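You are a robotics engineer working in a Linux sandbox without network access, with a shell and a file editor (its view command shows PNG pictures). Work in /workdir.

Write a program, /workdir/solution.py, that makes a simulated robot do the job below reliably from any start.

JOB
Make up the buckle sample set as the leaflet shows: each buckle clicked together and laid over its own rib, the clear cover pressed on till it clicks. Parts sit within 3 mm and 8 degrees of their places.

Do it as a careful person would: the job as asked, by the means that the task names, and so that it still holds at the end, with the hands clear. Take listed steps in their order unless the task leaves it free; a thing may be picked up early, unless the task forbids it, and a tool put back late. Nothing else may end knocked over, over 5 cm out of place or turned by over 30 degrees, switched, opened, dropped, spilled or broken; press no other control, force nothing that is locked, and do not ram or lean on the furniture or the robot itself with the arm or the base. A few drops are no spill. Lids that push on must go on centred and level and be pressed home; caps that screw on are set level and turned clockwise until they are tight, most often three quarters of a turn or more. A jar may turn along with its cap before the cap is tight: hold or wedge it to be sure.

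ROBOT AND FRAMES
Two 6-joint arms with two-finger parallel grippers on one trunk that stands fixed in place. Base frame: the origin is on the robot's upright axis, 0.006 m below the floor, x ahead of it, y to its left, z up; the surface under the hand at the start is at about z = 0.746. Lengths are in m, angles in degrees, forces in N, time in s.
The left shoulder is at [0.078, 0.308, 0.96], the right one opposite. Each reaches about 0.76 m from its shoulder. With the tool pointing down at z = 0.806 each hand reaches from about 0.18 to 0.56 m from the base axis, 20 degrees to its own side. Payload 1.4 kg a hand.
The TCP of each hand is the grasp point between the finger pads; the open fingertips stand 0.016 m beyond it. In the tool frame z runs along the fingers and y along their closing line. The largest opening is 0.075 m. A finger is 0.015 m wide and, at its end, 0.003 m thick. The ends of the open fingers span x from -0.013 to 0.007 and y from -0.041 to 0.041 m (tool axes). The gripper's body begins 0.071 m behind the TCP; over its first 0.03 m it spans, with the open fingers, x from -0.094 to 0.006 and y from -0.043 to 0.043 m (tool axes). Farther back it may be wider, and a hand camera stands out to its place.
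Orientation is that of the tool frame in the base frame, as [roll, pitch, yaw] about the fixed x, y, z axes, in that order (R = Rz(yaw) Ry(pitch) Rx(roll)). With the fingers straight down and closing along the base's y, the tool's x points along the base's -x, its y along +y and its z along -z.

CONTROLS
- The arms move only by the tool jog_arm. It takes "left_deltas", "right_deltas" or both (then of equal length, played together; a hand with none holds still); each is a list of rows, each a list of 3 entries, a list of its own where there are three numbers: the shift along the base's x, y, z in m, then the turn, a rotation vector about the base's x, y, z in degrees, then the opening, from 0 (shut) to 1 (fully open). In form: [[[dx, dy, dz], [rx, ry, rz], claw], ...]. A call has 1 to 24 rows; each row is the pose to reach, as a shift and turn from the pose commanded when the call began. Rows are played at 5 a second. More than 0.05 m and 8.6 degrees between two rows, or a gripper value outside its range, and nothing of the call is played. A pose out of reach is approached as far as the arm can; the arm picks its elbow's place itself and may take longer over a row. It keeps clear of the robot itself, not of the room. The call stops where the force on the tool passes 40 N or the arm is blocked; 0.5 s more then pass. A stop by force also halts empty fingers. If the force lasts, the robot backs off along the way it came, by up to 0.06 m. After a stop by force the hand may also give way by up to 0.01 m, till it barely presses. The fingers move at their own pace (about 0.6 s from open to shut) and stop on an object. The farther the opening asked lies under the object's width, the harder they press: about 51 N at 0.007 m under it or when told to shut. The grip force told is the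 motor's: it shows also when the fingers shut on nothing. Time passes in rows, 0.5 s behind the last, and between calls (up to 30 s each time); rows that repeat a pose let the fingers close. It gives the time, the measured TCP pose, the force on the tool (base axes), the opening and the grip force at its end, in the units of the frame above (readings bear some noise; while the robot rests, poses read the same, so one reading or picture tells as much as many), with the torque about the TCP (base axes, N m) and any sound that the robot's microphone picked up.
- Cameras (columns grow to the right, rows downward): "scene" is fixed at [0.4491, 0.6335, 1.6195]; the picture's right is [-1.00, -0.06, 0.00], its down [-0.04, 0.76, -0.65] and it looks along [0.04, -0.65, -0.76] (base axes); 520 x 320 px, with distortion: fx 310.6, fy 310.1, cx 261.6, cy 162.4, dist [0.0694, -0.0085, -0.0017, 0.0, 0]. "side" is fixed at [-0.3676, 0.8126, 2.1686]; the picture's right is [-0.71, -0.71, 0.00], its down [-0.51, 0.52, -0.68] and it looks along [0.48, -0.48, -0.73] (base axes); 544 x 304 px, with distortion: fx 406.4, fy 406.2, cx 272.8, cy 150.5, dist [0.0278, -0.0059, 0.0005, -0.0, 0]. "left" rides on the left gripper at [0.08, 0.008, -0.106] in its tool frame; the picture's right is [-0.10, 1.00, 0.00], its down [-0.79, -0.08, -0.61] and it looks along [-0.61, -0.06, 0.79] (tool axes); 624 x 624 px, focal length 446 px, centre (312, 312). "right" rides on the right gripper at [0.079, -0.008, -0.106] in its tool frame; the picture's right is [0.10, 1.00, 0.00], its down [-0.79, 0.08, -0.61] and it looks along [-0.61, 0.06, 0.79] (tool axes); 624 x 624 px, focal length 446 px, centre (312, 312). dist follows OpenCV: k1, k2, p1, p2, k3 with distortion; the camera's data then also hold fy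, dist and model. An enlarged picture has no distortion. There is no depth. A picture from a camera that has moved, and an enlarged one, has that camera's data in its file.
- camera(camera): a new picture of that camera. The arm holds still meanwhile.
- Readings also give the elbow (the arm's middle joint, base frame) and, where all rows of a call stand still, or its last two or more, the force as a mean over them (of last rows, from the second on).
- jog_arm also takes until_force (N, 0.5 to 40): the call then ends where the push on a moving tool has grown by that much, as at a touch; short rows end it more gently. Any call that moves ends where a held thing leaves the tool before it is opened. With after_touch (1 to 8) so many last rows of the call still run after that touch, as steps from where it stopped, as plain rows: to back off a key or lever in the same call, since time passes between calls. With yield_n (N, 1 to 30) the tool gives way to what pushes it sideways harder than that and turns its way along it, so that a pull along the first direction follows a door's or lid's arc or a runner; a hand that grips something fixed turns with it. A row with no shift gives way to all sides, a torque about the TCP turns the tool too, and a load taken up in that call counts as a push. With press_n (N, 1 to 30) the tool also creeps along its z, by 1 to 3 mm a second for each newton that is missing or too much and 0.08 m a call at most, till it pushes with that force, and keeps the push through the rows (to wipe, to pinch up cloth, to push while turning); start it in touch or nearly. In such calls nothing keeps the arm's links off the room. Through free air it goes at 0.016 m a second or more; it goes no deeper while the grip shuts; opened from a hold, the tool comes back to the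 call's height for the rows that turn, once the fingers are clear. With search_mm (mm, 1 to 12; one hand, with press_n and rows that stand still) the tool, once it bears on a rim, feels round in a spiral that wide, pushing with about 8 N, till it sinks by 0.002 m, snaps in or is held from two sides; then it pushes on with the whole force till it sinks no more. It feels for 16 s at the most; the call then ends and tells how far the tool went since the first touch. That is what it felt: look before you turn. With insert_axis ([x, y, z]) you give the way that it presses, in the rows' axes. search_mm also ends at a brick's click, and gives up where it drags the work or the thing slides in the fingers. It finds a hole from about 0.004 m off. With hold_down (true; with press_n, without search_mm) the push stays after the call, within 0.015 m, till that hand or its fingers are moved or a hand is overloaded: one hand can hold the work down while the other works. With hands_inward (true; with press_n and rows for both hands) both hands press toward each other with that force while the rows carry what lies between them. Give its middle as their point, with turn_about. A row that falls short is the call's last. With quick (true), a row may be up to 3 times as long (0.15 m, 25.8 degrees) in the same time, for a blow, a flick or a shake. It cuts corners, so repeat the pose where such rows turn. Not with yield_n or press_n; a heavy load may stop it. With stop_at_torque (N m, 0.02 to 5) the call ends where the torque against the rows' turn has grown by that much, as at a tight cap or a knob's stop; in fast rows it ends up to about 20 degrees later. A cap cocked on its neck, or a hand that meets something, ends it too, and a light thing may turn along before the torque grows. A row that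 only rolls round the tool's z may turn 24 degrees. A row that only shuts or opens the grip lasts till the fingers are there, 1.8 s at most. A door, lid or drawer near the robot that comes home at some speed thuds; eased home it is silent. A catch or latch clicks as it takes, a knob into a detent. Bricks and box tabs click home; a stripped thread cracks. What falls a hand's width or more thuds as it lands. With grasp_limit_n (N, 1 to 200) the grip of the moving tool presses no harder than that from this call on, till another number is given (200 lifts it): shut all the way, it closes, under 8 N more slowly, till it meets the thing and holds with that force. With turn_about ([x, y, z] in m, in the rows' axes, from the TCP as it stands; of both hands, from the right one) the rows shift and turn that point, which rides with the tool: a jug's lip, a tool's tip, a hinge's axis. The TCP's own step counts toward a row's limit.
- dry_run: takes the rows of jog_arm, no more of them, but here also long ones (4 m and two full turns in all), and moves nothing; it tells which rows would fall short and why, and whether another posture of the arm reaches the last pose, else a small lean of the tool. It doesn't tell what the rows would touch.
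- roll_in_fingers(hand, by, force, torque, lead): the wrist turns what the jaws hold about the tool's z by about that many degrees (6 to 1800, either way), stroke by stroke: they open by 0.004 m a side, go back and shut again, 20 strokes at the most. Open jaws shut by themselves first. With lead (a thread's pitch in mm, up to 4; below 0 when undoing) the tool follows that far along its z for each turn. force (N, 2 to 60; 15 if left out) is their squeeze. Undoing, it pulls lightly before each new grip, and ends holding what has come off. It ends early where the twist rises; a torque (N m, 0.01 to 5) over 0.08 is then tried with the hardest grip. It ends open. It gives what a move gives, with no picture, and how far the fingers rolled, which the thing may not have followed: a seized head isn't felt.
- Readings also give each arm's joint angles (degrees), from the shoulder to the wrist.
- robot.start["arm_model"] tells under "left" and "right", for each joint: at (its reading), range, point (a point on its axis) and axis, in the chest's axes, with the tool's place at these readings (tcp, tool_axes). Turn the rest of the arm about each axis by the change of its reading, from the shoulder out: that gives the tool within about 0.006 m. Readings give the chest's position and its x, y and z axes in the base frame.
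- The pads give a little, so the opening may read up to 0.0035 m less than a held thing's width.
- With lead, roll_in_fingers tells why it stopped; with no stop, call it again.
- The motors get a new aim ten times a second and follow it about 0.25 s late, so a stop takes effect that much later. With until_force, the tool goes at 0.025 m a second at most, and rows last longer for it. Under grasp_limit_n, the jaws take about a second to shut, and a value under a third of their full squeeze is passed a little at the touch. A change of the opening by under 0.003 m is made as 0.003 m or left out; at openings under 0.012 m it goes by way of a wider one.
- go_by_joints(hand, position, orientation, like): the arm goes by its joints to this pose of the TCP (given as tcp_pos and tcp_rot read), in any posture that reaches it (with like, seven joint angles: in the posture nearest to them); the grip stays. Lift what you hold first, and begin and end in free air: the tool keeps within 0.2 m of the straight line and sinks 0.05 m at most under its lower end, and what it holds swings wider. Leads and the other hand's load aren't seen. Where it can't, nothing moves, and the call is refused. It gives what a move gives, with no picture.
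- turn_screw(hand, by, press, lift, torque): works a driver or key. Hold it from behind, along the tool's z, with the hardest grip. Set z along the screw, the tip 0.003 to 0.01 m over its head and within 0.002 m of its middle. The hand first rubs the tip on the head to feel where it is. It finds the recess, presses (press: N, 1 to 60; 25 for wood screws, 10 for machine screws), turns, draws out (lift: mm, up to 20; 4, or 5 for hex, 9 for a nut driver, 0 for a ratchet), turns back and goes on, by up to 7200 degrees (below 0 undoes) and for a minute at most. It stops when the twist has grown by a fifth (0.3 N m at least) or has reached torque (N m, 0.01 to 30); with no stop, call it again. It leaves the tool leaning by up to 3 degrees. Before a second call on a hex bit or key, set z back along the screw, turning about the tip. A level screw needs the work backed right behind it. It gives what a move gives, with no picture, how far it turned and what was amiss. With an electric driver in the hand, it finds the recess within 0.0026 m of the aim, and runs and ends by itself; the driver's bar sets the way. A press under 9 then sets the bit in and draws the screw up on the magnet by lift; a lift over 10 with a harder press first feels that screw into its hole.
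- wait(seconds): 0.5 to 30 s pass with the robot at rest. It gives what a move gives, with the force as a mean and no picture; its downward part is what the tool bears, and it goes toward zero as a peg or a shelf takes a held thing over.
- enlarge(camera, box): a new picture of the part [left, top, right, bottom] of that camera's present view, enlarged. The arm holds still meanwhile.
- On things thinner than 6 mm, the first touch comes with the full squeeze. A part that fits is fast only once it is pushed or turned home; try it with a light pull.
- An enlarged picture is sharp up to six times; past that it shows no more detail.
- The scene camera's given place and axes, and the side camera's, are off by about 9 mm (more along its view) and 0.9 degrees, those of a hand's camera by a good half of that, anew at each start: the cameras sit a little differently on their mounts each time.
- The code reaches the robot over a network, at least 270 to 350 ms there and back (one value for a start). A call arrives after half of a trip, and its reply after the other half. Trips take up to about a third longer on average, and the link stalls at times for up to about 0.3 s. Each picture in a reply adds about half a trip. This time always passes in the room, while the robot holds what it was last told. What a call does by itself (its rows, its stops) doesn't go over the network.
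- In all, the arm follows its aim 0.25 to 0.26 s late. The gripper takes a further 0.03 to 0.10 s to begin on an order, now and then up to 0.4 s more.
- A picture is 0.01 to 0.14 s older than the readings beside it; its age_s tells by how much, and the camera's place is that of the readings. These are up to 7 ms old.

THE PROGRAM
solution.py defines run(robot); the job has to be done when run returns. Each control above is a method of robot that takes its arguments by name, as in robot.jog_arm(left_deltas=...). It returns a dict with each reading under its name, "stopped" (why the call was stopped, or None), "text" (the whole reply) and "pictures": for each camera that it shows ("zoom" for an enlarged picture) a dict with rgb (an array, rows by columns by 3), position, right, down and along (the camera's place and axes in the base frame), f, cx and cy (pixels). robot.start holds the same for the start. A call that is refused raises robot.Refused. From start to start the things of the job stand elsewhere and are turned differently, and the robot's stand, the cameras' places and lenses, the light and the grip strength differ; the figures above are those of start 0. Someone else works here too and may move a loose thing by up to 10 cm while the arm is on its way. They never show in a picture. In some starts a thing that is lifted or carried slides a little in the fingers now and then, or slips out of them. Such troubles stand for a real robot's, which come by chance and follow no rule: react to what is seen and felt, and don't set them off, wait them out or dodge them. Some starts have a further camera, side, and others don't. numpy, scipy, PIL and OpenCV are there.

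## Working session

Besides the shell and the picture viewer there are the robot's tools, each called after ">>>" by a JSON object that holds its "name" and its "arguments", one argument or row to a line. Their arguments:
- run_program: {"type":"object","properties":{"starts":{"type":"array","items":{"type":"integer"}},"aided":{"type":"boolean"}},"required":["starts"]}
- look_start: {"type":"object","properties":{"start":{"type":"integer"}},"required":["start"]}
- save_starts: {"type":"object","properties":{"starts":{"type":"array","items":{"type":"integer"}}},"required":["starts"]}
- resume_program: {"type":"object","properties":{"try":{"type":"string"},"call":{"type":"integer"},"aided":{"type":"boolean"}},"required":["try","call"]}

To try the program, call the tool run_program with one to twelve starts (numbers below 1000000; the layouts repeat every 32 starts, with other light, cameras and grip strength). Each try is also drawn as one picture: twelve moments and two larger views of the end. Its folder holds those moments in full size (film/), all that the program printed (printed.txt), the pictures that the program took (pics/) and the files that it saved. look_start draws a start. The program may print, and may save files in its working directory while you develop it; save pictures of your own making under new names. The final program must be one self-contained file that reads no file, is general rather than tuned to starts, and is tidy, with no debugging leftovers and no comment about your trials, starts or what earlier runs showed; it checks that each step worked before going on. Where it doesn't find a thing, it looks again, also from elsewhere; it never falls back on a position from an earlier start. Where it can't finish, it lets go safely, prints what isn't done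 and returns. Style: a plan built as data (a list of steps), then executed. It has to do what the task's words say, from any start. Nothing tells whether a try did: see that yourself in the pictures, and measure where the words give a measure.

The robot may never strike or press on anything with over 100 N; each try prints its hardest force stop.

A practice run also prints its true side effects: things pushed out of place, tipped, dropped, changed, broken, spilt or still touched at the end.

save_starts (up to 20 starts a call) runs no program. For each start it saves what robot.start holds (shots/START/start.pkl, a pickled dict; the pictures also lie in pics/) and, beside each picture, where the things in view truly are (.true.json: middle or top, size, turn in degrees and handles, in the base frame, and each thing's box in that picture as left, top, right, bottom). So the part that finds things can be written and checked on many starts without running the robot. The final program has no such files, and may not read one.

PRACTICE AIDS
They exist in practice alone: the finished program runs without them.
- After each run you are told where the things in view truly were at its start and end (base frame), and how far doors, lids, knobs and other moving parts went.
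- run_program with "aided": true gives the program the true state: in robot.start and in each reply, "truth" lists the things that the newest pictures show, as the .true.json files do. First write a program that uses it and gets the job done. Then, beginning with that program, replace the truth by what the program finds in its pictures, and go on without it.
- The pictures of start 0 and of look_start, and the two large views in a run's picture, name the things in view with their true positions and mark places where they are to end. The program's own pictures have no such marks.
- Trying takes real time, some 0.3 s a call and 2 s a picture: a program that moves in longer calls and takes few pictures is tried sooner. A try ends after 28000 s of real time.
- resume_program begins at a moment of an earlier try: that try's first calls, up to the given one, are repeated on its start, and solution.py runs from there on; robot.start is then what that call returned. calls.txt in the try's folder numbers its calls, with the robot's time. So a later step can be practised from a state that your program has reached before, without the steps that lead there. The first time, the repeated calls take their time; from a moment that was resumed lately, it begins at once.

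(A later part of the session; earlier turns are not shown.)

```bash
cd /workdir && cat src/cc_find.py src/d_arm.py src/e_bench.py
```

```text
# ---------------------------------------------------------------- finding things

CELL = 4.0
CELLS = np.dstack(np.meshgrid(np.arange(150, 900, CELL), np.arange(-780, 700, CELL), [0.0]))


def box_mean(image, size):
    return cv2.blur(image.astype(np.float32), (int(size / CELL) | 1,) * 2)


class Chart:
    """A view laid out on the level plane at height z."""

    def __init__(self, view, z):
        self.points = CELLS + (0, 0, z)
        self.seen = view.shows(self.points.reshape(-1, 3), border=1).reshape(CELLS.shape[:2])
        self.rgb = sample(view.rgb, view.project(self.points)) * self.seen[..., None]
        r, g, b = self.rgb.transpose(2, 0, 1) + 4
        self.red, self.blue = (r - g) / (r + g), (b - r) / (b + r)
        self.green = (g - np.maximum(r, b)) / (g + np.maximum(r, b))
        self.wood = self.seen & (b < 0.8 * np.minimum(r, g)) & (self.red < 0.3)
        usual = self.wood & (norm(CELLS - (480, 0, 0), axis=2) < 300)
        for tint, tolerance in ((self.red, 0.07), (self.blue, 0.2)) * int(usual.sum() > 200):
            self.wood &= np.abs(tint - np.median(tint[usual])) < tolerance
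        if self.wood.any():
            self.red = self.red - np.median(self.red[self.wood])

    def likeness(self, colour):
        """How much each cell looks like the middle of a thing of this colour on the table."""
        light = self.rgb[..., 1]
        if colour == "white":
            wood_light = box_mean(light * self.wood, 300) / (box_mean(self.wood, 300) + 1e-3)
            pale = self.seen & ~self.wood & (self.rgb[..., 2] > 0.75 * wood_light)
            return box_mean(pale, 100) * np.minimum(box_mean(self.wood, 260), 0.6)
        around = cv2.morphologyEx(light, cv2.MORPH_CLOSE, np.ones((25, 25)))
        dark = self.seen * (1 - light / (around + 1))
        tints = {"red": (self.red - 0.05) / 0.15, "green": (self.green + 0.02) / 0.08,
                 "blue": (self.blue + 0.02) / 0.15}
        tints = {name: np.clip(tint, 0, 1) for name, tint in tints.items()}
        tints["black"] = np.clip((dark - 0.5) / 0.2, 0, 1) * (1 - 0.8 * np.max(list(tints.values()), 0))
        blob = box_mean(np.clip((dark - 0.2) / 0.15, 0, 1) * (0.15 + tints[colour]), 28)
        return blob * np.clip(box_mean(self.wood, 120) / 0.4, 0.25, 1)

    def spots(self, colour, count):
        likeness = box_mean(self.likeness(colour), 100 if colour == "white" else 28)
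        for _ in range(count):
            if likeness.max() < 0.06:
                return
            spot = self.points.reshape(-1, 3)[likeness.argmax()]
            yield spot
            likeness[norm(self.points - spot, axis=2) < (130 if colour == "white" else 42)] = 0

    def table(self, spot):
        """The outline of the table top that this spot is on."""
        solid = cv2.morphologyEx(self.wood.astype(np.uint8), cv2.MORPH_OPEN, np.ones((7, 7)))
        labels = cv2.connectedComponents(solid)[1]
        near = labels[(solid > 0) & (norm(self.points - spot, axis=2) < 220)]
        return self.points[np.isin(labels, near)][:, :2]


def search(view, thing, spot, radius, spread, screens=(), yaws=None):
    """The best fit of a thing that lies about level, with its middle within `radius` of the spot."""
    step = 4.0 if thing.colour == "white" else 2.0
    smooth = cv2.GaussianBlur(view.rgb, (0, 0), max(0.4 * step * view.f / norm(spot - view.eye), 0.5))
    span = np.arange(-radius, radius + 0.1, step)
    grid = np.array([(x, y, 0) for x in span for y in span])
    guesses = []
    for yaw in np.arange(0, thing.period, 16 / step) if yaws is None else yaws:
        X = thing.at(spot, yaw)
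        points, _, out, tone, outline, _ = thing.shape.seen_from(view, X, screens)
        some = np.flatnonzero(outline)[::max(outline.sum() // 50, 1)]
        if len(some) < 20:
            continue
        inner, outer = (sample(smooth, view.project(apply(X, points[some] + d * out[some]) + grid[:, None]))
                        for d in (-0.8 * step, 0.8 * step))
        contrast = rise(inner, outer, tone[some], thing.shape.hue) / (np.maximum(inner, outer)[..., 1] + 25)
        merit = np.clip(5 * contrast / (1 + thing.shape.hue), -1, 1).mean(1)
        guesses.append((merit.max(), shift(*grid[merit.argmax()]) @ X))
    guesses.sort(key=lambda guess: -guess[0])
    fits = [Fit(view, thing.shape, X, spread, (2.5 * step, 1.5 * step, 2, 1, 1), screens)
            for _, X in guesses[:5]]
    return max(fits, key=lambda fit: fit.score, default=Fit(view, thing.shape, np.eye(4), spread, ()))
# ---------------------------------------------------------------- one arm

OPEN = 75.0
FRICTION = np.array([0.47, 1.8, 0.85, 1.2, 0.87, 1.0])      # how far each joint trails its aim
BREAKAWAY = np.array([1.0, 2.4, 1.3, 1.5, 1.2, 1.4])        # how far the aim leads before it stirs
SCATTER = np.array([0.1, 0.3, 0.15, 0.1, 0.08, 0.1])        # how much a tap's step varies
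LEAN = np.array([0.4, 0.0, 0.0, 0.6, 0.5, 0.55])            # takes up the gears' play on one side
SAG = np.array([0.0, 0.4, 0.1, 0.0, 0.0, 0.0])
SHOULDER, ELBOW = np.eye(6)[1:3]


class Trouble(Exception):
    """A step did not go as planned."""


class Arm:
    """Moves one arm by its joints and takes pictures with its camera.

    The joints stick, so a fine move has two parts: short taps bring the tool onto the arc along
    which the shoulder alone lowers it to its goal, and then only the shoulder moves.
    """

    def __init__(self, robot, hand):
        self.robot, self.hand = robot, hand
        self.bias = np.zeros(6)                     # true minus read joint angles
        self.opening, self.adrift, self.parked, self.heard = OPEN, True, False, ""
        self.note(robot.start)
        self.aim, self.threshold = self.reading, np.tile(1.25 * BREAKAWAY, (2, 1))
        view = View(robot.start["pictures"][hand])
        self.given_mount = inv(self.pose) @ view.camera
        self.mount, self.mount_score = self.given_mount, 0.5
        self.fit_mount(view)

    def note(self, reply):
        self.reply = reply
        angles, sign = reply[self.hand + "_joint angles"], -SIDE[self.hand]
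        q = np.array([sign * angles[0], angles[1], angles[3], angles[4],
                      sign * (90 - angles[5]), sign * angles[6]])
        J = jacobian(self.hand, q)[:3]              # the position is read finer than the angles
        rest = apply(inv(forward(self.hand, q)), 1000 * np.array(reply[self.hand + "_tcp_pos"]))
        self.reading = q + J.T @ np.linalg.solve(J @ J.T + 16 * np.eye(3), rest)
        self.width = 1000 * reply[self.hand + "_width"]
        self.force = np.array(reply[self.hand + "_contact_force"])
        self.heard += " ".join(line for line in reply["text"].split("\n") if "heard" in line)

    @property
    def joints(self):
        return self.reading + self.bias

    @property
    def pose(self):
        return forward(self.hand, self.joints)

    def play(self, path, first_opening=None, **options):
        """Aims at these joint angles in turn; from `first_opening`, the fingers move by degrees."""
        aims = [self.aim]
        for q in path:
            aim = np.clip(q - self.bias - SAG, JOINT_MIN - 7 * ELBOW + 1, JOINT_MAX - 1)
            step = offset(forward(self.hand, aims[-1]), forward(self.hand, aim))
            parts = int(max(norm(step[:3]) / 46, norm(step[3:]) / 8)) + 1
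            aims += list(np.linspace(aims[-1], aim, parts + 1)[1:])
        openings = iter(np.linspace(first_opening or self.opening, self.opening, len(aims) - 1) / OPEN)
        for first in range(1, len(aims), 24):
            start, rows = forward(self.hand, self.aim), []
            for aim in aims[first:first + 24]:
                T = forward(self.hand, aim)
                rows.append([((T - start)[:3, 3] / 1000).tolist(),
                             untwist(T @ inv(start))[3:].tolist(), float(next(openings))])
            self.note(self.robot.jog_arm(**{self.hand + "_deltas": rows}, **options))
            self.aim, self.parked = aim, False
            if self.reply["stopped"] or "press_n" in options:
                self.aim, self.adrift = self.reading, True
            if self.reply["stopped"]:
                raise Trouble(f"the {self.hand} arm was stopped: {self.reply['stopped']}")

    def anchor(self):
        """In free air, gives the arm a known aim again after a stop or a press."""
        aim, T = self.reading, forward(self.hand, self.reading)
        angles = Rotation.from_matrix(T[:3, :3]).as_euler("xyz", degrees=True)
        self.note(self.robot.go_by_joints(
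            hand=self.hand, position=(T[:3, 3] / 1000).tolist(), orientation=angles.tolist(),
            like=list(self.reply[self.hand + "_joint angles"])))
        self.aim, self.adrift = aim, False

    def follow(self, path):
        """Leads each joint's aim by its friction, so that the arm itself goes along this path."""
        aims, lead, turned = [], np.zeros(6), self.joints
        for q in path:
            moves = np.abs(q - turned) > 0.25
            lead, turned = np.where(moves, np.sign(q - turned), lead), np.where(moves, q, turned)
            aims.append(q + lead * FRICTION)
        self.play(aims + aims[-1:] * 2 + [path[-1] + LEAN] * 2)

    def line(self, start, goal, pace):
        step = offset(start, goal)
        shares = eased(max(norm(step[:3]) / pace, norm(step[3:]) / 5))
        return [inverse(self.hand, start @ twist(step * s)) for s in shares]

    def slide(self, goal, pace=12):
        self.follow(self.line(self.pose, goal, pace))

    def route(self, goal):
        """Poses on a straight way to the goal that bends only to keep off the shoulder."""
        q0, q1 = self.joints, inverse(self.hand, goal)
        a, b = (T[:3, 3] - shoulder(self.hand) for T in (self.pose, goal))
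        poses, nearest = [], min(norm(a[:2]), norm(b[:2]), 330)
        for s in eased(max(norm(b - a) / 36, np.abs(q1 - q0).max() / 7)):
            p = a + s * (b - a)
            p[:2] *= max(nearest / norm(p[:2]), 1)
            poses.append(pose(forward(self.hand, q0 + s * (q1 - q0))[:3, :3], p + shoulder(self.hand)))
        return poses

    def travel(self, goal, floor):
        """Goes up, over and down to the goal, crossing with the TCP no lower than `floor`."""
        def raised(T):
            return shift(z=max(floor - T[2, 3], 0)) @ T
        path = self.line(self.pose, raised(self.pose), 18) if self.pose[2, 3] < floor - 5 else []
        if self.adrift:
            if path:
                self.follow(path)
            self.anchor()
            path = []
        path += [inverse(self.hand, raised(T)) for T in self.route(goal)]
        if goal[2, 3] < floor:
            path += self.line(raised(goal), goal, 18)
        self.follow(path)
        if (np.abs(self.reading - self.aim) > 2 * BREAKAWAY).any():
            self.adrift = True
            raise Trouble(f"the {self.hand} arm did not arrive")

    def over(self, goal, height):
        """The pose about that high on the shoulder's arc through the goal."""
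        arm_length = norm((goal[:3, 3] - shoulder(self.hand))[:2]) - 20
        return forward(self.hand, inverse(self.hand, goal) - SHOULDER * np.degrees(height / arm_length))

    def dipped(self, goal, point):
        """The posture in which the shoulder alone has brought `point` to the goal's height."""
        q = self.joints
        for _ in range(2):
            z0, z1 = ((forward(self.hand, q + d * SHOULDER) @ point)[2, 3] for d in (0, 0.1))
            q[1] += 0.1 * (goal[2, 3] - z0) / (z1 - z0)
        return q

    def dip(self, goal, point):
        """Moves by the shoulder alone till `point` is at the goal's height or rests on something."""
        q = self.dipped(goal, point)
        self.follow(np.linspace(self.joints, q, int(2 * abs(q[1] - self.joints[1])) + 3)[1:])

    def tap(self, step):
        """Moves joints by small angles, each with one short pulse of its aim."""
        q, way, size = self.joints, np.sign(step), np.minimum(np.abs(step), 0.6)
        index = (way > 0).astype(int), np.arange(6)
        pulse = way * np.minimum(self.threshold[index] + 2 * size, 2.8 * BREAKAWAY)
        rest = q - 0.2 * LEAN
        path = [rest]
        for group in np.array([[0, 0, 1, 0, 1, 1], [1, 1, 0, 1, 0, 0]]):
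            if (group * way).any():
                path += [rest + group * pulse, rest - 0.3 * group * way * BREAKAWAY, rest]
        self.play(path + [q + 0.5 * way * size + LEAN] * 2)
        went = (self.joints - q) * way
        change = np.clip(size - went + 0.1 * (went < 0.05), -0.25, 0.25) * np.abs(way)
        self.threshold[index] = np.clip(self.threshold[index] + change, 0.5 * BREAKAWAY, 2.5 * BREAKAWAY)

    def inch(self, goal, point, within, height):
        """Brings `point`, a pose in the tool's frame, onto the shoulder's arc through the goal.

        It stays about `height` over the goal. Tells whether it was `within` the limits already.
        """
        for moves in range(10):
            q = self.dipped(goal, point)
            miss = offset(forward(self.hand, q) @ point, goal)
            too_high = (self.pose @ point)[2, 3] - goal[2, 3] - height
            if np.abs(miss / within).max() < 1 and too_high < 12:
                return moves == 0
            if norm(miss) > 9 and moves < 2:
                self.slide(self.over(goal @ inv(point), height + 3))
            elif too_high < -4 or too_high > 8:
                self.dip(shift(z=height + 1) @ goal, point)
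            else:
                self.tap(best_tap(jacobian(self.hand, q, point) / np.c_[list(within)], miss / within))
        return False

    def land(self, goal, height):
        """Brings the empty tool down to a pose from about that high over it."""
        upright = shift(*goal[:3, 3])
        point = inv(goal) @ upright
        self.inch(upright, point, (2, 2, 1, 2.5, 2.5, 3), height)
        self.dip(upright, point)
        for _ in range(4):
            if abs(self.pose[2, 3] - goal[2, 3]) > 1.5:
                self.tap(self.dipped(upright, point) - self.joints)

    def grip(self, opening, rows=0):
        """Moves the fingers, and eases off whatever the hand was pressing on."""
        self.opening = min(opening, OPEN)
        self.play([self.joints + LEAN] * (rows or 5), rows and self.width + 6)

    def fit_mount(self, view):
        """Finds where the camera truly sits on the hand, from the fingers in its view."""
        fit = Fit(view.bare(), finger_shape(self.width), view.camera @ inv(self.given_mount),
                  (6, 4, 6, 0.3, 0.3, 0.3), (12, 8, 5, 3, 2, 1, 1))
        if fit.score > self.mount_score:
            self.mount, self.mount_score = inv(fit.pose) @ view.camera, fit.score

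    def look(self, point=None, radius=None):
        return take_view(self.robot, self.hand, self.pose @ self.mount, point, radius,
                         [(hand_solids(self.width), self.pose)])


def best_tap(J, miss):
    """The joint steps that make up most of a miss across the shoulder's arc with least scatter."""
    across = np.eye(6) - np.outer(J[:, 1] / J[2, 1], np.eye(6)[2])
    choices = []
    for used in list(itertools.product((0, 1), (0,), *[(0, 1)] * 4))[1:]:
        A = across @ J * used
        step = np.linalg.solve(A.T @ A + 0.05 * np.eye(6), A.T @ across @ miss)
        cost = np.sum((across @ miss - A @ step) ** 2) + np.sum((A * SCATTER) ** 2) + 0.1 * sum(used)
        choices.append((cost, step))
    return min(choices, key=lambda choice: choice[0])[1]
# ---------------------------------------------------------------- the bench

PLATFORM = 172.0                                    # the hand keeps ahead of the robot's platform
Grasp = namedtuple("Grasp", "arm grip tilt opening pose")


class Bench:
    """The table, the things on it, and the room that they leave to the arms."""

    def __init__(self, robot):
        self.arms = [Arm(robot, hand) for hand in SIDE]
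        self.base = make_base()
        self.cover = make_cover(self.base)
        self.housings = {b: make_housing(b, self.base) for b in BUCKLES}
        self.tongues = {b: make_tongue(b, self.housings[b]) for b in BUCKLES}
        self.parts = [*self.housings.values(), *self.tongues.values()]
        self.things = [self.base, *self.parts, self.cover]
        self.z = 744.0                              # the table's height, until it is measured
        self.edges = np.zeros((0, 3))               # the table's outline

    def others(self, *things):
        """The things seen so far, except these and what rides on them."""
        return [t for t in self.things if t.place is not None and not any(map(t.rides, things))]

    def load(self, arm):
        return next((t for t in self.things if t.carrier is arm), None)

    def seat(self, thing):
        """The pose in which a thing belongs on its host, the way round that is nearest."""
        X = thing.host.pose @ thing.seat
        turned = yaw_of(inv(X) @ thing.pose)
        return X @ rz(turned - wrap(turned, thing.period))

    def headroom(self, points, things, margin):
        """How far these points lie over the table and over the things within `margin` of them."""
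        tops = np.full(len(points), self.z)
        for thing in things:
            near = thing.distance(points) < margin
            tops[near] = np.maximum(tops[near], thing.spot[2] + thing.high[2])
        return (points[:, 2] - tops).min()

    def is_free(self, thing, X, gap=25):
        """Whether a thing would lie on the table at this pose, that far from all else."""
        points = apply(X, thing.underside)
        return ((points[:, :2] @ self.edges[:, :2].T + self.edges[:, 2] < -20).all()
                and all(other.distance(points).min() > gap for other in self.others(thing)))

    def admits(self, arm, T, opening, things, spare=4):
        """Whether the arm reaches this pose with its hand clear of these things."""
        if leeway(arm.hand, T) < spare:
            return False
        points = apply(T, hand_points(opening))
        points[:, 2] = np.maximum(points[:, 2], self.z + 1)
        return points[:, 0].min() > PLATFORM and self.headroom(points, things, 4) > 0

    def grasps(self, thing, X, things, steepest=50):
        """The ways to take a thing that lies at X among these things, the more upright first."""
        found = []
        for arm, grip in itertools.product(self.arms, thing.grips):
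            for tilt in range(0, steepest + 1, 2):
                G = hold(*grip[:4], tilt)
                spare = leeway(arm.hand, X @ G)
                for gap in (24, 12) * int(spare > 4):
                    opening = min(grip.width + gap, OPEN)
                    if self.admits(arm, X @ G, opening, things):
                        cost = tilt + abs(grip.x) / 10 + 4 * arm.parked
                        cost -= 0.6 * min(spare, 20) + gap / 2 + 8 * grip.fine
                        found.append((cost, Grasp(arm, grip, tilt, opening, G)))
                        break
        return [grasp for _, grasp in sorted(found, key=lambda entry: entry[0])]

    def go(self, arm, goal):
        """Takes a hand to a pose over whatever lies on the way, with the other arm out of it."""
        for other in self.arms:
            if other is not arm:
                self.park(other)
        self.cross(arm, goal)

    def cross(self, arm, goal):
        load = self.load(arm)
        points = hand_points(max(arm.opening, arm.width))
        if load:
            points = np.vstack([points, apply(load.place, load.underside)])
        things = self.others(load)
        arm.travel(goal, 18 + max(T[2, 3] - self.headroom(apply(T, points), things, 25)
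                                  for T in [arm.pose] + arm.route(goal)))

    def park(self, arm):
        if not arm.parked:
            self.cross(arm, shift(*shoulder(arm.hand)) @ rz(35 * SIDE[arm.hand]) @ shift(245, 0, -60) @ DOWN)
            arm.parked = True
```

```bash
cd /workdir && cat src/f_eyes.py src/g_hands.py
```

```text
# ---------------------------------------------------------------- looking

GOOD = 0.6                                          # the least score of a fit that is believed
VIEWPOINTS = (-90, 10, 0), (-30, -5, 20), (30, 30, -20), (90, 10, 0)    # roll, tilt, lean


def best(fits):
    return max(fits, key=lambda fit: fit.score * fit.count / (fit.count + 25))


def viewpoint(arm, spot, distance, roll=0, tilt=0, lean=0):
    """A pose from which the hand's camera shows the spot, tilted further where reach needs it."""
    heading = rz(np.degrees(np.arctan2(*(spot - shoulder(arm.hand))[1::-1])))
    back = shift(*-arm.mount[:3, 3] - distance * unit(np.array([-0.4, 0, 0.92])))
    for tilted in range(tilt, 60, 5):
        T = shift(*spot) @ heading @ ry(-tilted) @ rx(lean) @ rz(roll) @ DOWN @ back
        if leeway(arm.hand, T) > 5:
            break
    return T


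class Eyes:
    """Keeps the bench's picture of where things are up to date."""

    def __init__(self, robot, bench):
        self.robot, self.bench, self.calibrated = robot, bench, False
        self.cameras = {name: camera_pose(picture) for name, picture in robot.start["pictures"].items()
                        if name not in SIDE}

    def screens(self, thing):
        return [(t.shape.solids, t.pose) for t in self.bench.parts
                if t is not thing and t.found and t.carrier]

    def room_view(self, name, point=None, radius=None):
        return take_view(self.robot, name, self.cameras[name], point, radius)

    def lookouts(self):
        """One way after another to look at the table: the room's cameras, then the hands'."""
        bench = self.bench
        for arm in bench.arms:
            bench.park(arm)
        for name in sorted(self.cameras):
            yield partial(self.room_view, name)
        for reach, heading in itertools.product((480, 620, 340), (0, -35, 25)):
            for arm in bench.arms:
                spot = apply(rz(heading * SIDE[arm.hand]), (reach, 0, 0)) + shoulder(arm.hand)
                spot[2], arm.opening = bench.z, OPEN
                bench.go(arm, viewpoint(arm, spot, 340))
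                yield arm.look

    def survey(self, things):
        """Looks round till all these things are found."""
        for look in self.lookouts():
            self.spot(look, look(), things)
            if all(thing.found for thing in things):
                return
        raise Trouble("not to be seen: " + ", ".join(t.name for t in things if not t.found))

    def spot(self, look, view, things):
        """Tries the shapes of missing things wherever a view shows their colour."""
        bench, tried = self.bench, []
        charts = {height: Chart(view, bench.z + height) for height in (9, KNOB - 5)}
        for colour in dict.fromkeys(t.colour for t in things):
            for spot in charts[KNOB - 5 if colour == "blue" else 9].spots(colour, 6):
                missing = [t for t in things if t.colour == colour and not t.found]
                known = [t.spot for t in bench.parts if t.found] + tried
                if not missing or any(norm((spot - other)[:2]) < 25 for other in known):
                    continue
                spot = np.r_[spot[:2], bench.z]
                zoom = look(spot, missing[0].radius + 50)
                alike = [t for t in bench.things if t.colour == colour]
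                fits = {t: self.search(zoom, t, spot) for t in alike}
                thing = max(alike, key=lambda t: fits[t].score)
                if thing in missing and fits[thing].score > GOOD and fits[thing].count > 100:
                    self.settle(thing, fits[thing].pose)

    def search(self, view, thing, spot, yaws=None):
        height = 4 if self.calibrated or view.eye[2] > self.bench.z + 500 else 20
        radius = 48 if thing is self.bench.base else 22
        return search(view, thing, spot, radius, (30, 30, height, 3, 3, 10), self.screens(thing), yaws)

    def refit(self, view, thing, spread, starts=((0, 0),)):
        """The best fit of a thing near to where it is thought to be."""
        X, screens = thing.pose, self.screens(thing)
        return best(Fit(view, thing.shape, X @ shift(*start), spread, (5, 3, 2, 1, 1), screens, X)
                    for start in starts)

    def rested(self, view, thing, X):
        """The pose refined for a thing that lies flat on the table or the deck, if it does."""
        base = self.bench.base
        for support, give in ((shift(z=self.bench.z), 1.0), (base.pose @ shift(z=DECK), 0.1)):
            local = inv(support) @ X
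            if slope_of(local) < 6 and abs(local[2, 3]) < 4 and thing in self.bench.parts:
                flat = support @ level(shift(z=-local[2, 3]) @ local)
                return Fit(view, thing.shape, X, (10, 10, give, give, give, 10), (1.5, 1, 1),
                           self.screens(thing), flat).pose
        return X

    def settle(self, thing, X):
        """Notes where a thing lies, and whether on the base."""
        base = self.bench.base
        on_base = thing is not base and base.distance(apply(X, thing.middle)) < 8
        thing.put(X, base if on_base else None)

    def fit_base(self, view):
        """The base in a view of a hand that is not calibrated yet."""
        base = self.bench.base
        fits = [self.search(view, base, base.spot, yaw_of(base.pose) + np.arange(-12, 13, 3))]
        if fits[0].score < 0.65:
            spots = Chart(view, self.bench.z + 9).spots("white", 2)
            fits += [self.search(view, base, spot - (0, 0, 9)) for spot in spots]
        return best(fits + [Fit(view, base.shape, best(fits).pose @ rz(yaw) @ shift(y=y),
                                (30, 30, 20, 5, 5, 10), (12, 8, 5, 3, 2, 1, 1))
                            for yaw in (0, 180) for y in (-7, 0, 7)])

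    def calibrate(self):
        """Finds the joints' true angles, and the base, from several views of it with each hand."""
        bench, base, sightings = self.bench, self.bench.base, []
        for arm, angles in itertools.product(bench.arms, VIEWPOINTS):
            bench.go(arm, viewpoint(arm, base.spot, 250, *angles))
            view = arm.look()
            arm.fit_mount(view)
            fit = self.fit_base(view)
            if fit.score > 0.75 and fit.count > 200:
                sightings.append((arm, arm.reading, inv(view.camera) @ fit.pose))
                base.put(level(shift(z=bench.z - fit.pose[2, 3]) @ fit.pose))
        base.found = False
        if min(sum(sighting[0] is arm for sighting in sightings) for arm in bench.arms) < 3:
            raise Trouble("too few views show the base")
        biases, X, misfit = solve_biases(sightings, base.pose)
        if misfit > 6:
            raise Trouble("the views of the base do not agree")
        for arm in bench.arms:
            arm.bias = biases[arm.hand]
        base.put(X)
        bench.z, self.calibrated = X[2, 3], True

    def map_table(self):
        """Corrects the aim of the room's cameras by the base, and finds the table's outline."""
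        bench, base, points = self.bench, self.bench.base, []
        for arm in bench.arms:
            bench.park(arm)
        for name, camera in self.cameras.items():
            fit = search(self.room_view(name, base.spot, 190), base, base.spot, 72, (30, 30, 4, 1, 1, 5),
                         yaws=yaw_of(base.pose) + np.arange(-3, 4))
            if fit.score > 0.5:
                rays = [[unit(X[:3, 3] - camera[:3, 3])] for X in (base.pose, fit.pose)]
                camera[:3, :3] = Rotation.from_rotvec(np.cross(rays[1][0], rays[0][0])).as_matrix() @ camera[:3, :3]
            points.append(Chart(self.room_view(name), bench.z).table(base.spot))
        points.append(apply(base.pose, 1.5 * base.underside)[:, :2])
        bench.edges = ConvexHull(np.vstack(points)).equations

    def check_base(self, view):
        base = self.bench.base
        spread = 8, 8, 3, 0.7, 0.7, 4
        fit = self.refit(view, base, spread, itertools.product((0, -6, 6), repeat=2))
        if fit.score < 0.7:
            fit = best([fit, search(view, base, base.spot, 24, spread, self.screens(base),
                                    yaw_of(base.pose) + np.arange(-12, 13, 3))])
        base.found = fit.score > 0.5
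        if not base.found:
            raise Trouble("the base is not where it was")
        base.put(fit.pose)

    def check_load(self, view, arm):
        """Sees how the thing in a hand sits between the fingers."""
        thing, spread = self.bench.load(arm), (3, 6, 6, 10, 3, 3)
        fit = self.refit(view, thing, spread)
        if fit.score < 0.8:
            grip = inv(thing.place) @ shift(z=TIP - 5)
            slid = [thing.pose @ grip @ shift(x, 0, z) @ ry(pitch) @ inv(grip)
                    for x, z, pitch in itertools.product((-5, 0, 5), (0, 4), (-12, 0, 12))]
            fit = best([fit] + [Fit(view, thing.shape, X, spread, (4, 3, 2, 1, 1), self.screens(thing))
                                for X in slid])
        if fit.score < 0.5:
            raise Trouble(f"the {thing.name} is not held as it was")
        thing.put(fit.pose, arm)

    def locate(self, arm, *things):
        """Finds things that should be lying under the hand."""
        base, view = self.bench.base, arm.look()
        if things[0].rides(base):
            self.check_base(view)
        for thing in (thing for thing in things if thing is not base):
            fit = self.refit(view, thing, (10, 10, 4, 3, 3, 10))
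            for yaws in (yaw_of(thing.pose) + np.arange(-16, 17, 4), None):
                if fit.score < 0.8:
                    fit = best([fit, self.search(view, thing, thing.spot, yaws)])
            thing.found = False
            if fit.score > GOOD:
                self.settle(thing, self.rested(view, thing, fit.pose))
            else:
                self.spot(arm.look, view, [thing])
            if not thing.found:
                raise Trouble(f"the {thing.name} is not where it was")


def solve_biases(sightings, guess):
    """The joint biases and the base's pose that fit all sightings, and the worst one's misfit."""
    def unpack(p):
        return {"left": p[:6], "right": p[6:12]}, shift(*p[12:15]) @ rz(p[15])

    def seen(sighting, bias):
        arm, q, in_camera = sighting
        return forward(arm.hand, q + bias) @ arm.mount @ in_camera

    def misses(p):
        biases, X = unpack(p)
        return np.array([w @ offset(X, seen(s, biases[s[0].hand])) for w, s in zip(weights, sightings)])

    weights = []
    for sighting in sightings:
        play = np.array([offset(seen(sighting, 0), seen(sighting, d)) for d in 0.2 * np.eye(6)])
        weights.append(inv(np.linalg.cholesky(play.T @ play + np.diag([.3, .3, .5, .3, .3, .15]) ** 2)))
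    p = least_squares(lambda p: np.r_[misses(p).ravel(), p[:12] / 2],
                      np.r_[np.zeros(12), guess[:3, 3], yaw_of(guess)], loss="soft_l1").x
    return *unpack(p), np.abs(misses(p)).max()
# ---------------------------------------------------------------- taking and setting down

class Hands:
    """Moves things about on the table."""

    def __init__(self, bench, eyes):
        self.bench, self.eyes = bench, eyes

    def obstacles(self, thing):
        """What the hand has to keep clear of when it takes this thing."""
        return [other for other in self.bench.others(thing) if not thing.rides(other)]

    def direct(self, thing, grasps, goal):
        """The first of these grasps with which the thing can also be set at its goal."""
        steepest = 36 if thing is self.bench.base else 16
        for grasp, yaw in itertools.product(grasps, range(0, 360, thing.period)):
            if (grasp.grip.fine and grasp.tilt <= steepest
                    and self.bench.admits(grasp.arm, goal @ rz(yaw) @ grasp.pose, grasp.opening, [], 8)):
                return grasp

    def free_poses(self, thing, goal):
        """Where the thing could be laid on the table, those on the way to its goal first."""
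        bench, here, there = self.bench, thing.spot, apply(goal, thing.middle)
        spots = [np.array([x, y, bench.z]) for x in range(260, 580, 30) for y in range(-450, 451, 30)]
        choices = sorted(itertools.product(spots, range(-150, 181, 30)), key=lambda choice:
                         norm(choice[0] - here) + 1.5 * norm(choice[0] - there) + abs(choice[1]))
        poses = (thing.at(spot, yaw_of(goal) + yaw) for spot, yaw in choices)
        return (X for X in poses if bench.is_free(thing, X))

    def choose(self, thing, goal):
        """A grasp for the thing and, unless it serves at the goal too, where to take a new hold."""
        bench, things = self.bench, self.bench.others(thing)
        grasps = bench.grasps(thing, self.footing(thing), self.obstacles(thing))
        if self.direct(thing, grasps, goal):
            return self.direct(thing, grasps, goal), None
        first = {(grasp.arm, grasp.grip): grasp for grasp in grasps[::-1]}
        grasps = [grasp for grasp in grasps if first[grasp.arm, grasp.grip] is grasp][:4]
        stops = ((grasp, X) for X in self.free_poses(thing, goal) for grasp in grasps
                 if bench.admits(grasp.arm, X @ grasp.pose, grasp.opening + 10, things, 8))
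        stops = list(itertools.islice(stops, 40)) if grasps else []
        for grasp, X in stops:
            if self.direct(thing, bench.grasps(thing, X, things, 8), goal):
                return grasp, X
        return stops[0] if stops else (None, None)

    def footing(self, thing):
        return level(thing.pose) if slope_of(thing.pose) < 5 else thing.pose

    def fetch(self, thing, goal):
        """Gets a thing into a hand that can set it at its goal, and tells which."""
        bench = self.bench
        for _ in range(6):
            grasp, stop = self.choose(thing, goal)
            if grasp is None:
                raise Trouble(f"there is no way to take the {thing.name}")
            arm, expected = grasp.arm, thing.pose
            arm.opening = OPEN
            bench.go(arm, arm.over(self.footing(thing) @ grasp.pose, 35) @ shift(z=-15))
            self.eyes.locate(arm, thing)
            T = self.footing(thing) @ grasp.pose
            if norm(offset(expected, thing.pose)) < 30 and bench.admits(arm, T, grasp.opening, self.obstacles(thing), 2):
                self.take(thing, grasp)
                if stop is None:
                    return arm
                self.set_down(thing, stop)
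        raise Trouble(f"the {thing.name} could not be brought within reach")

    def take(self, thing, grasp):
        arm, T = grasp.arm, self.footing(thing) @ grasp.pose
        arm.opening = grasp.opening
        arm.slide(arm.over(T, 18))
        arm.land(T, 18)
        arm.grip(0)
        if abs(arm.width + 1 - grasp.grip.width) > 2.5:
            raise Trouble(f"the fingers missed the {thing.name}")
        along, _, deeper = offset(T, arm.pose)[:3]
        thing.put(arm.pose @ inv(grasp.pose @ shift(along, 0, deeper)), arm)

    def set_down(self, thing, X):
        arm = thing.carrier
        self.bench.go(arm, arm.over(X @ inv(thing.place), 10))
        arm.dip(shift(z=-4) @ X, thing.place)
        self.let_go(thing)

    def let_go(self, thing):
        arm, X = thing.carrier, thing.pose
        arm.grip(arm.width + 16)
        self.eyes.settle(thing, X)
        arm.slide(arm.over(arm.pose, 25), 8)
```

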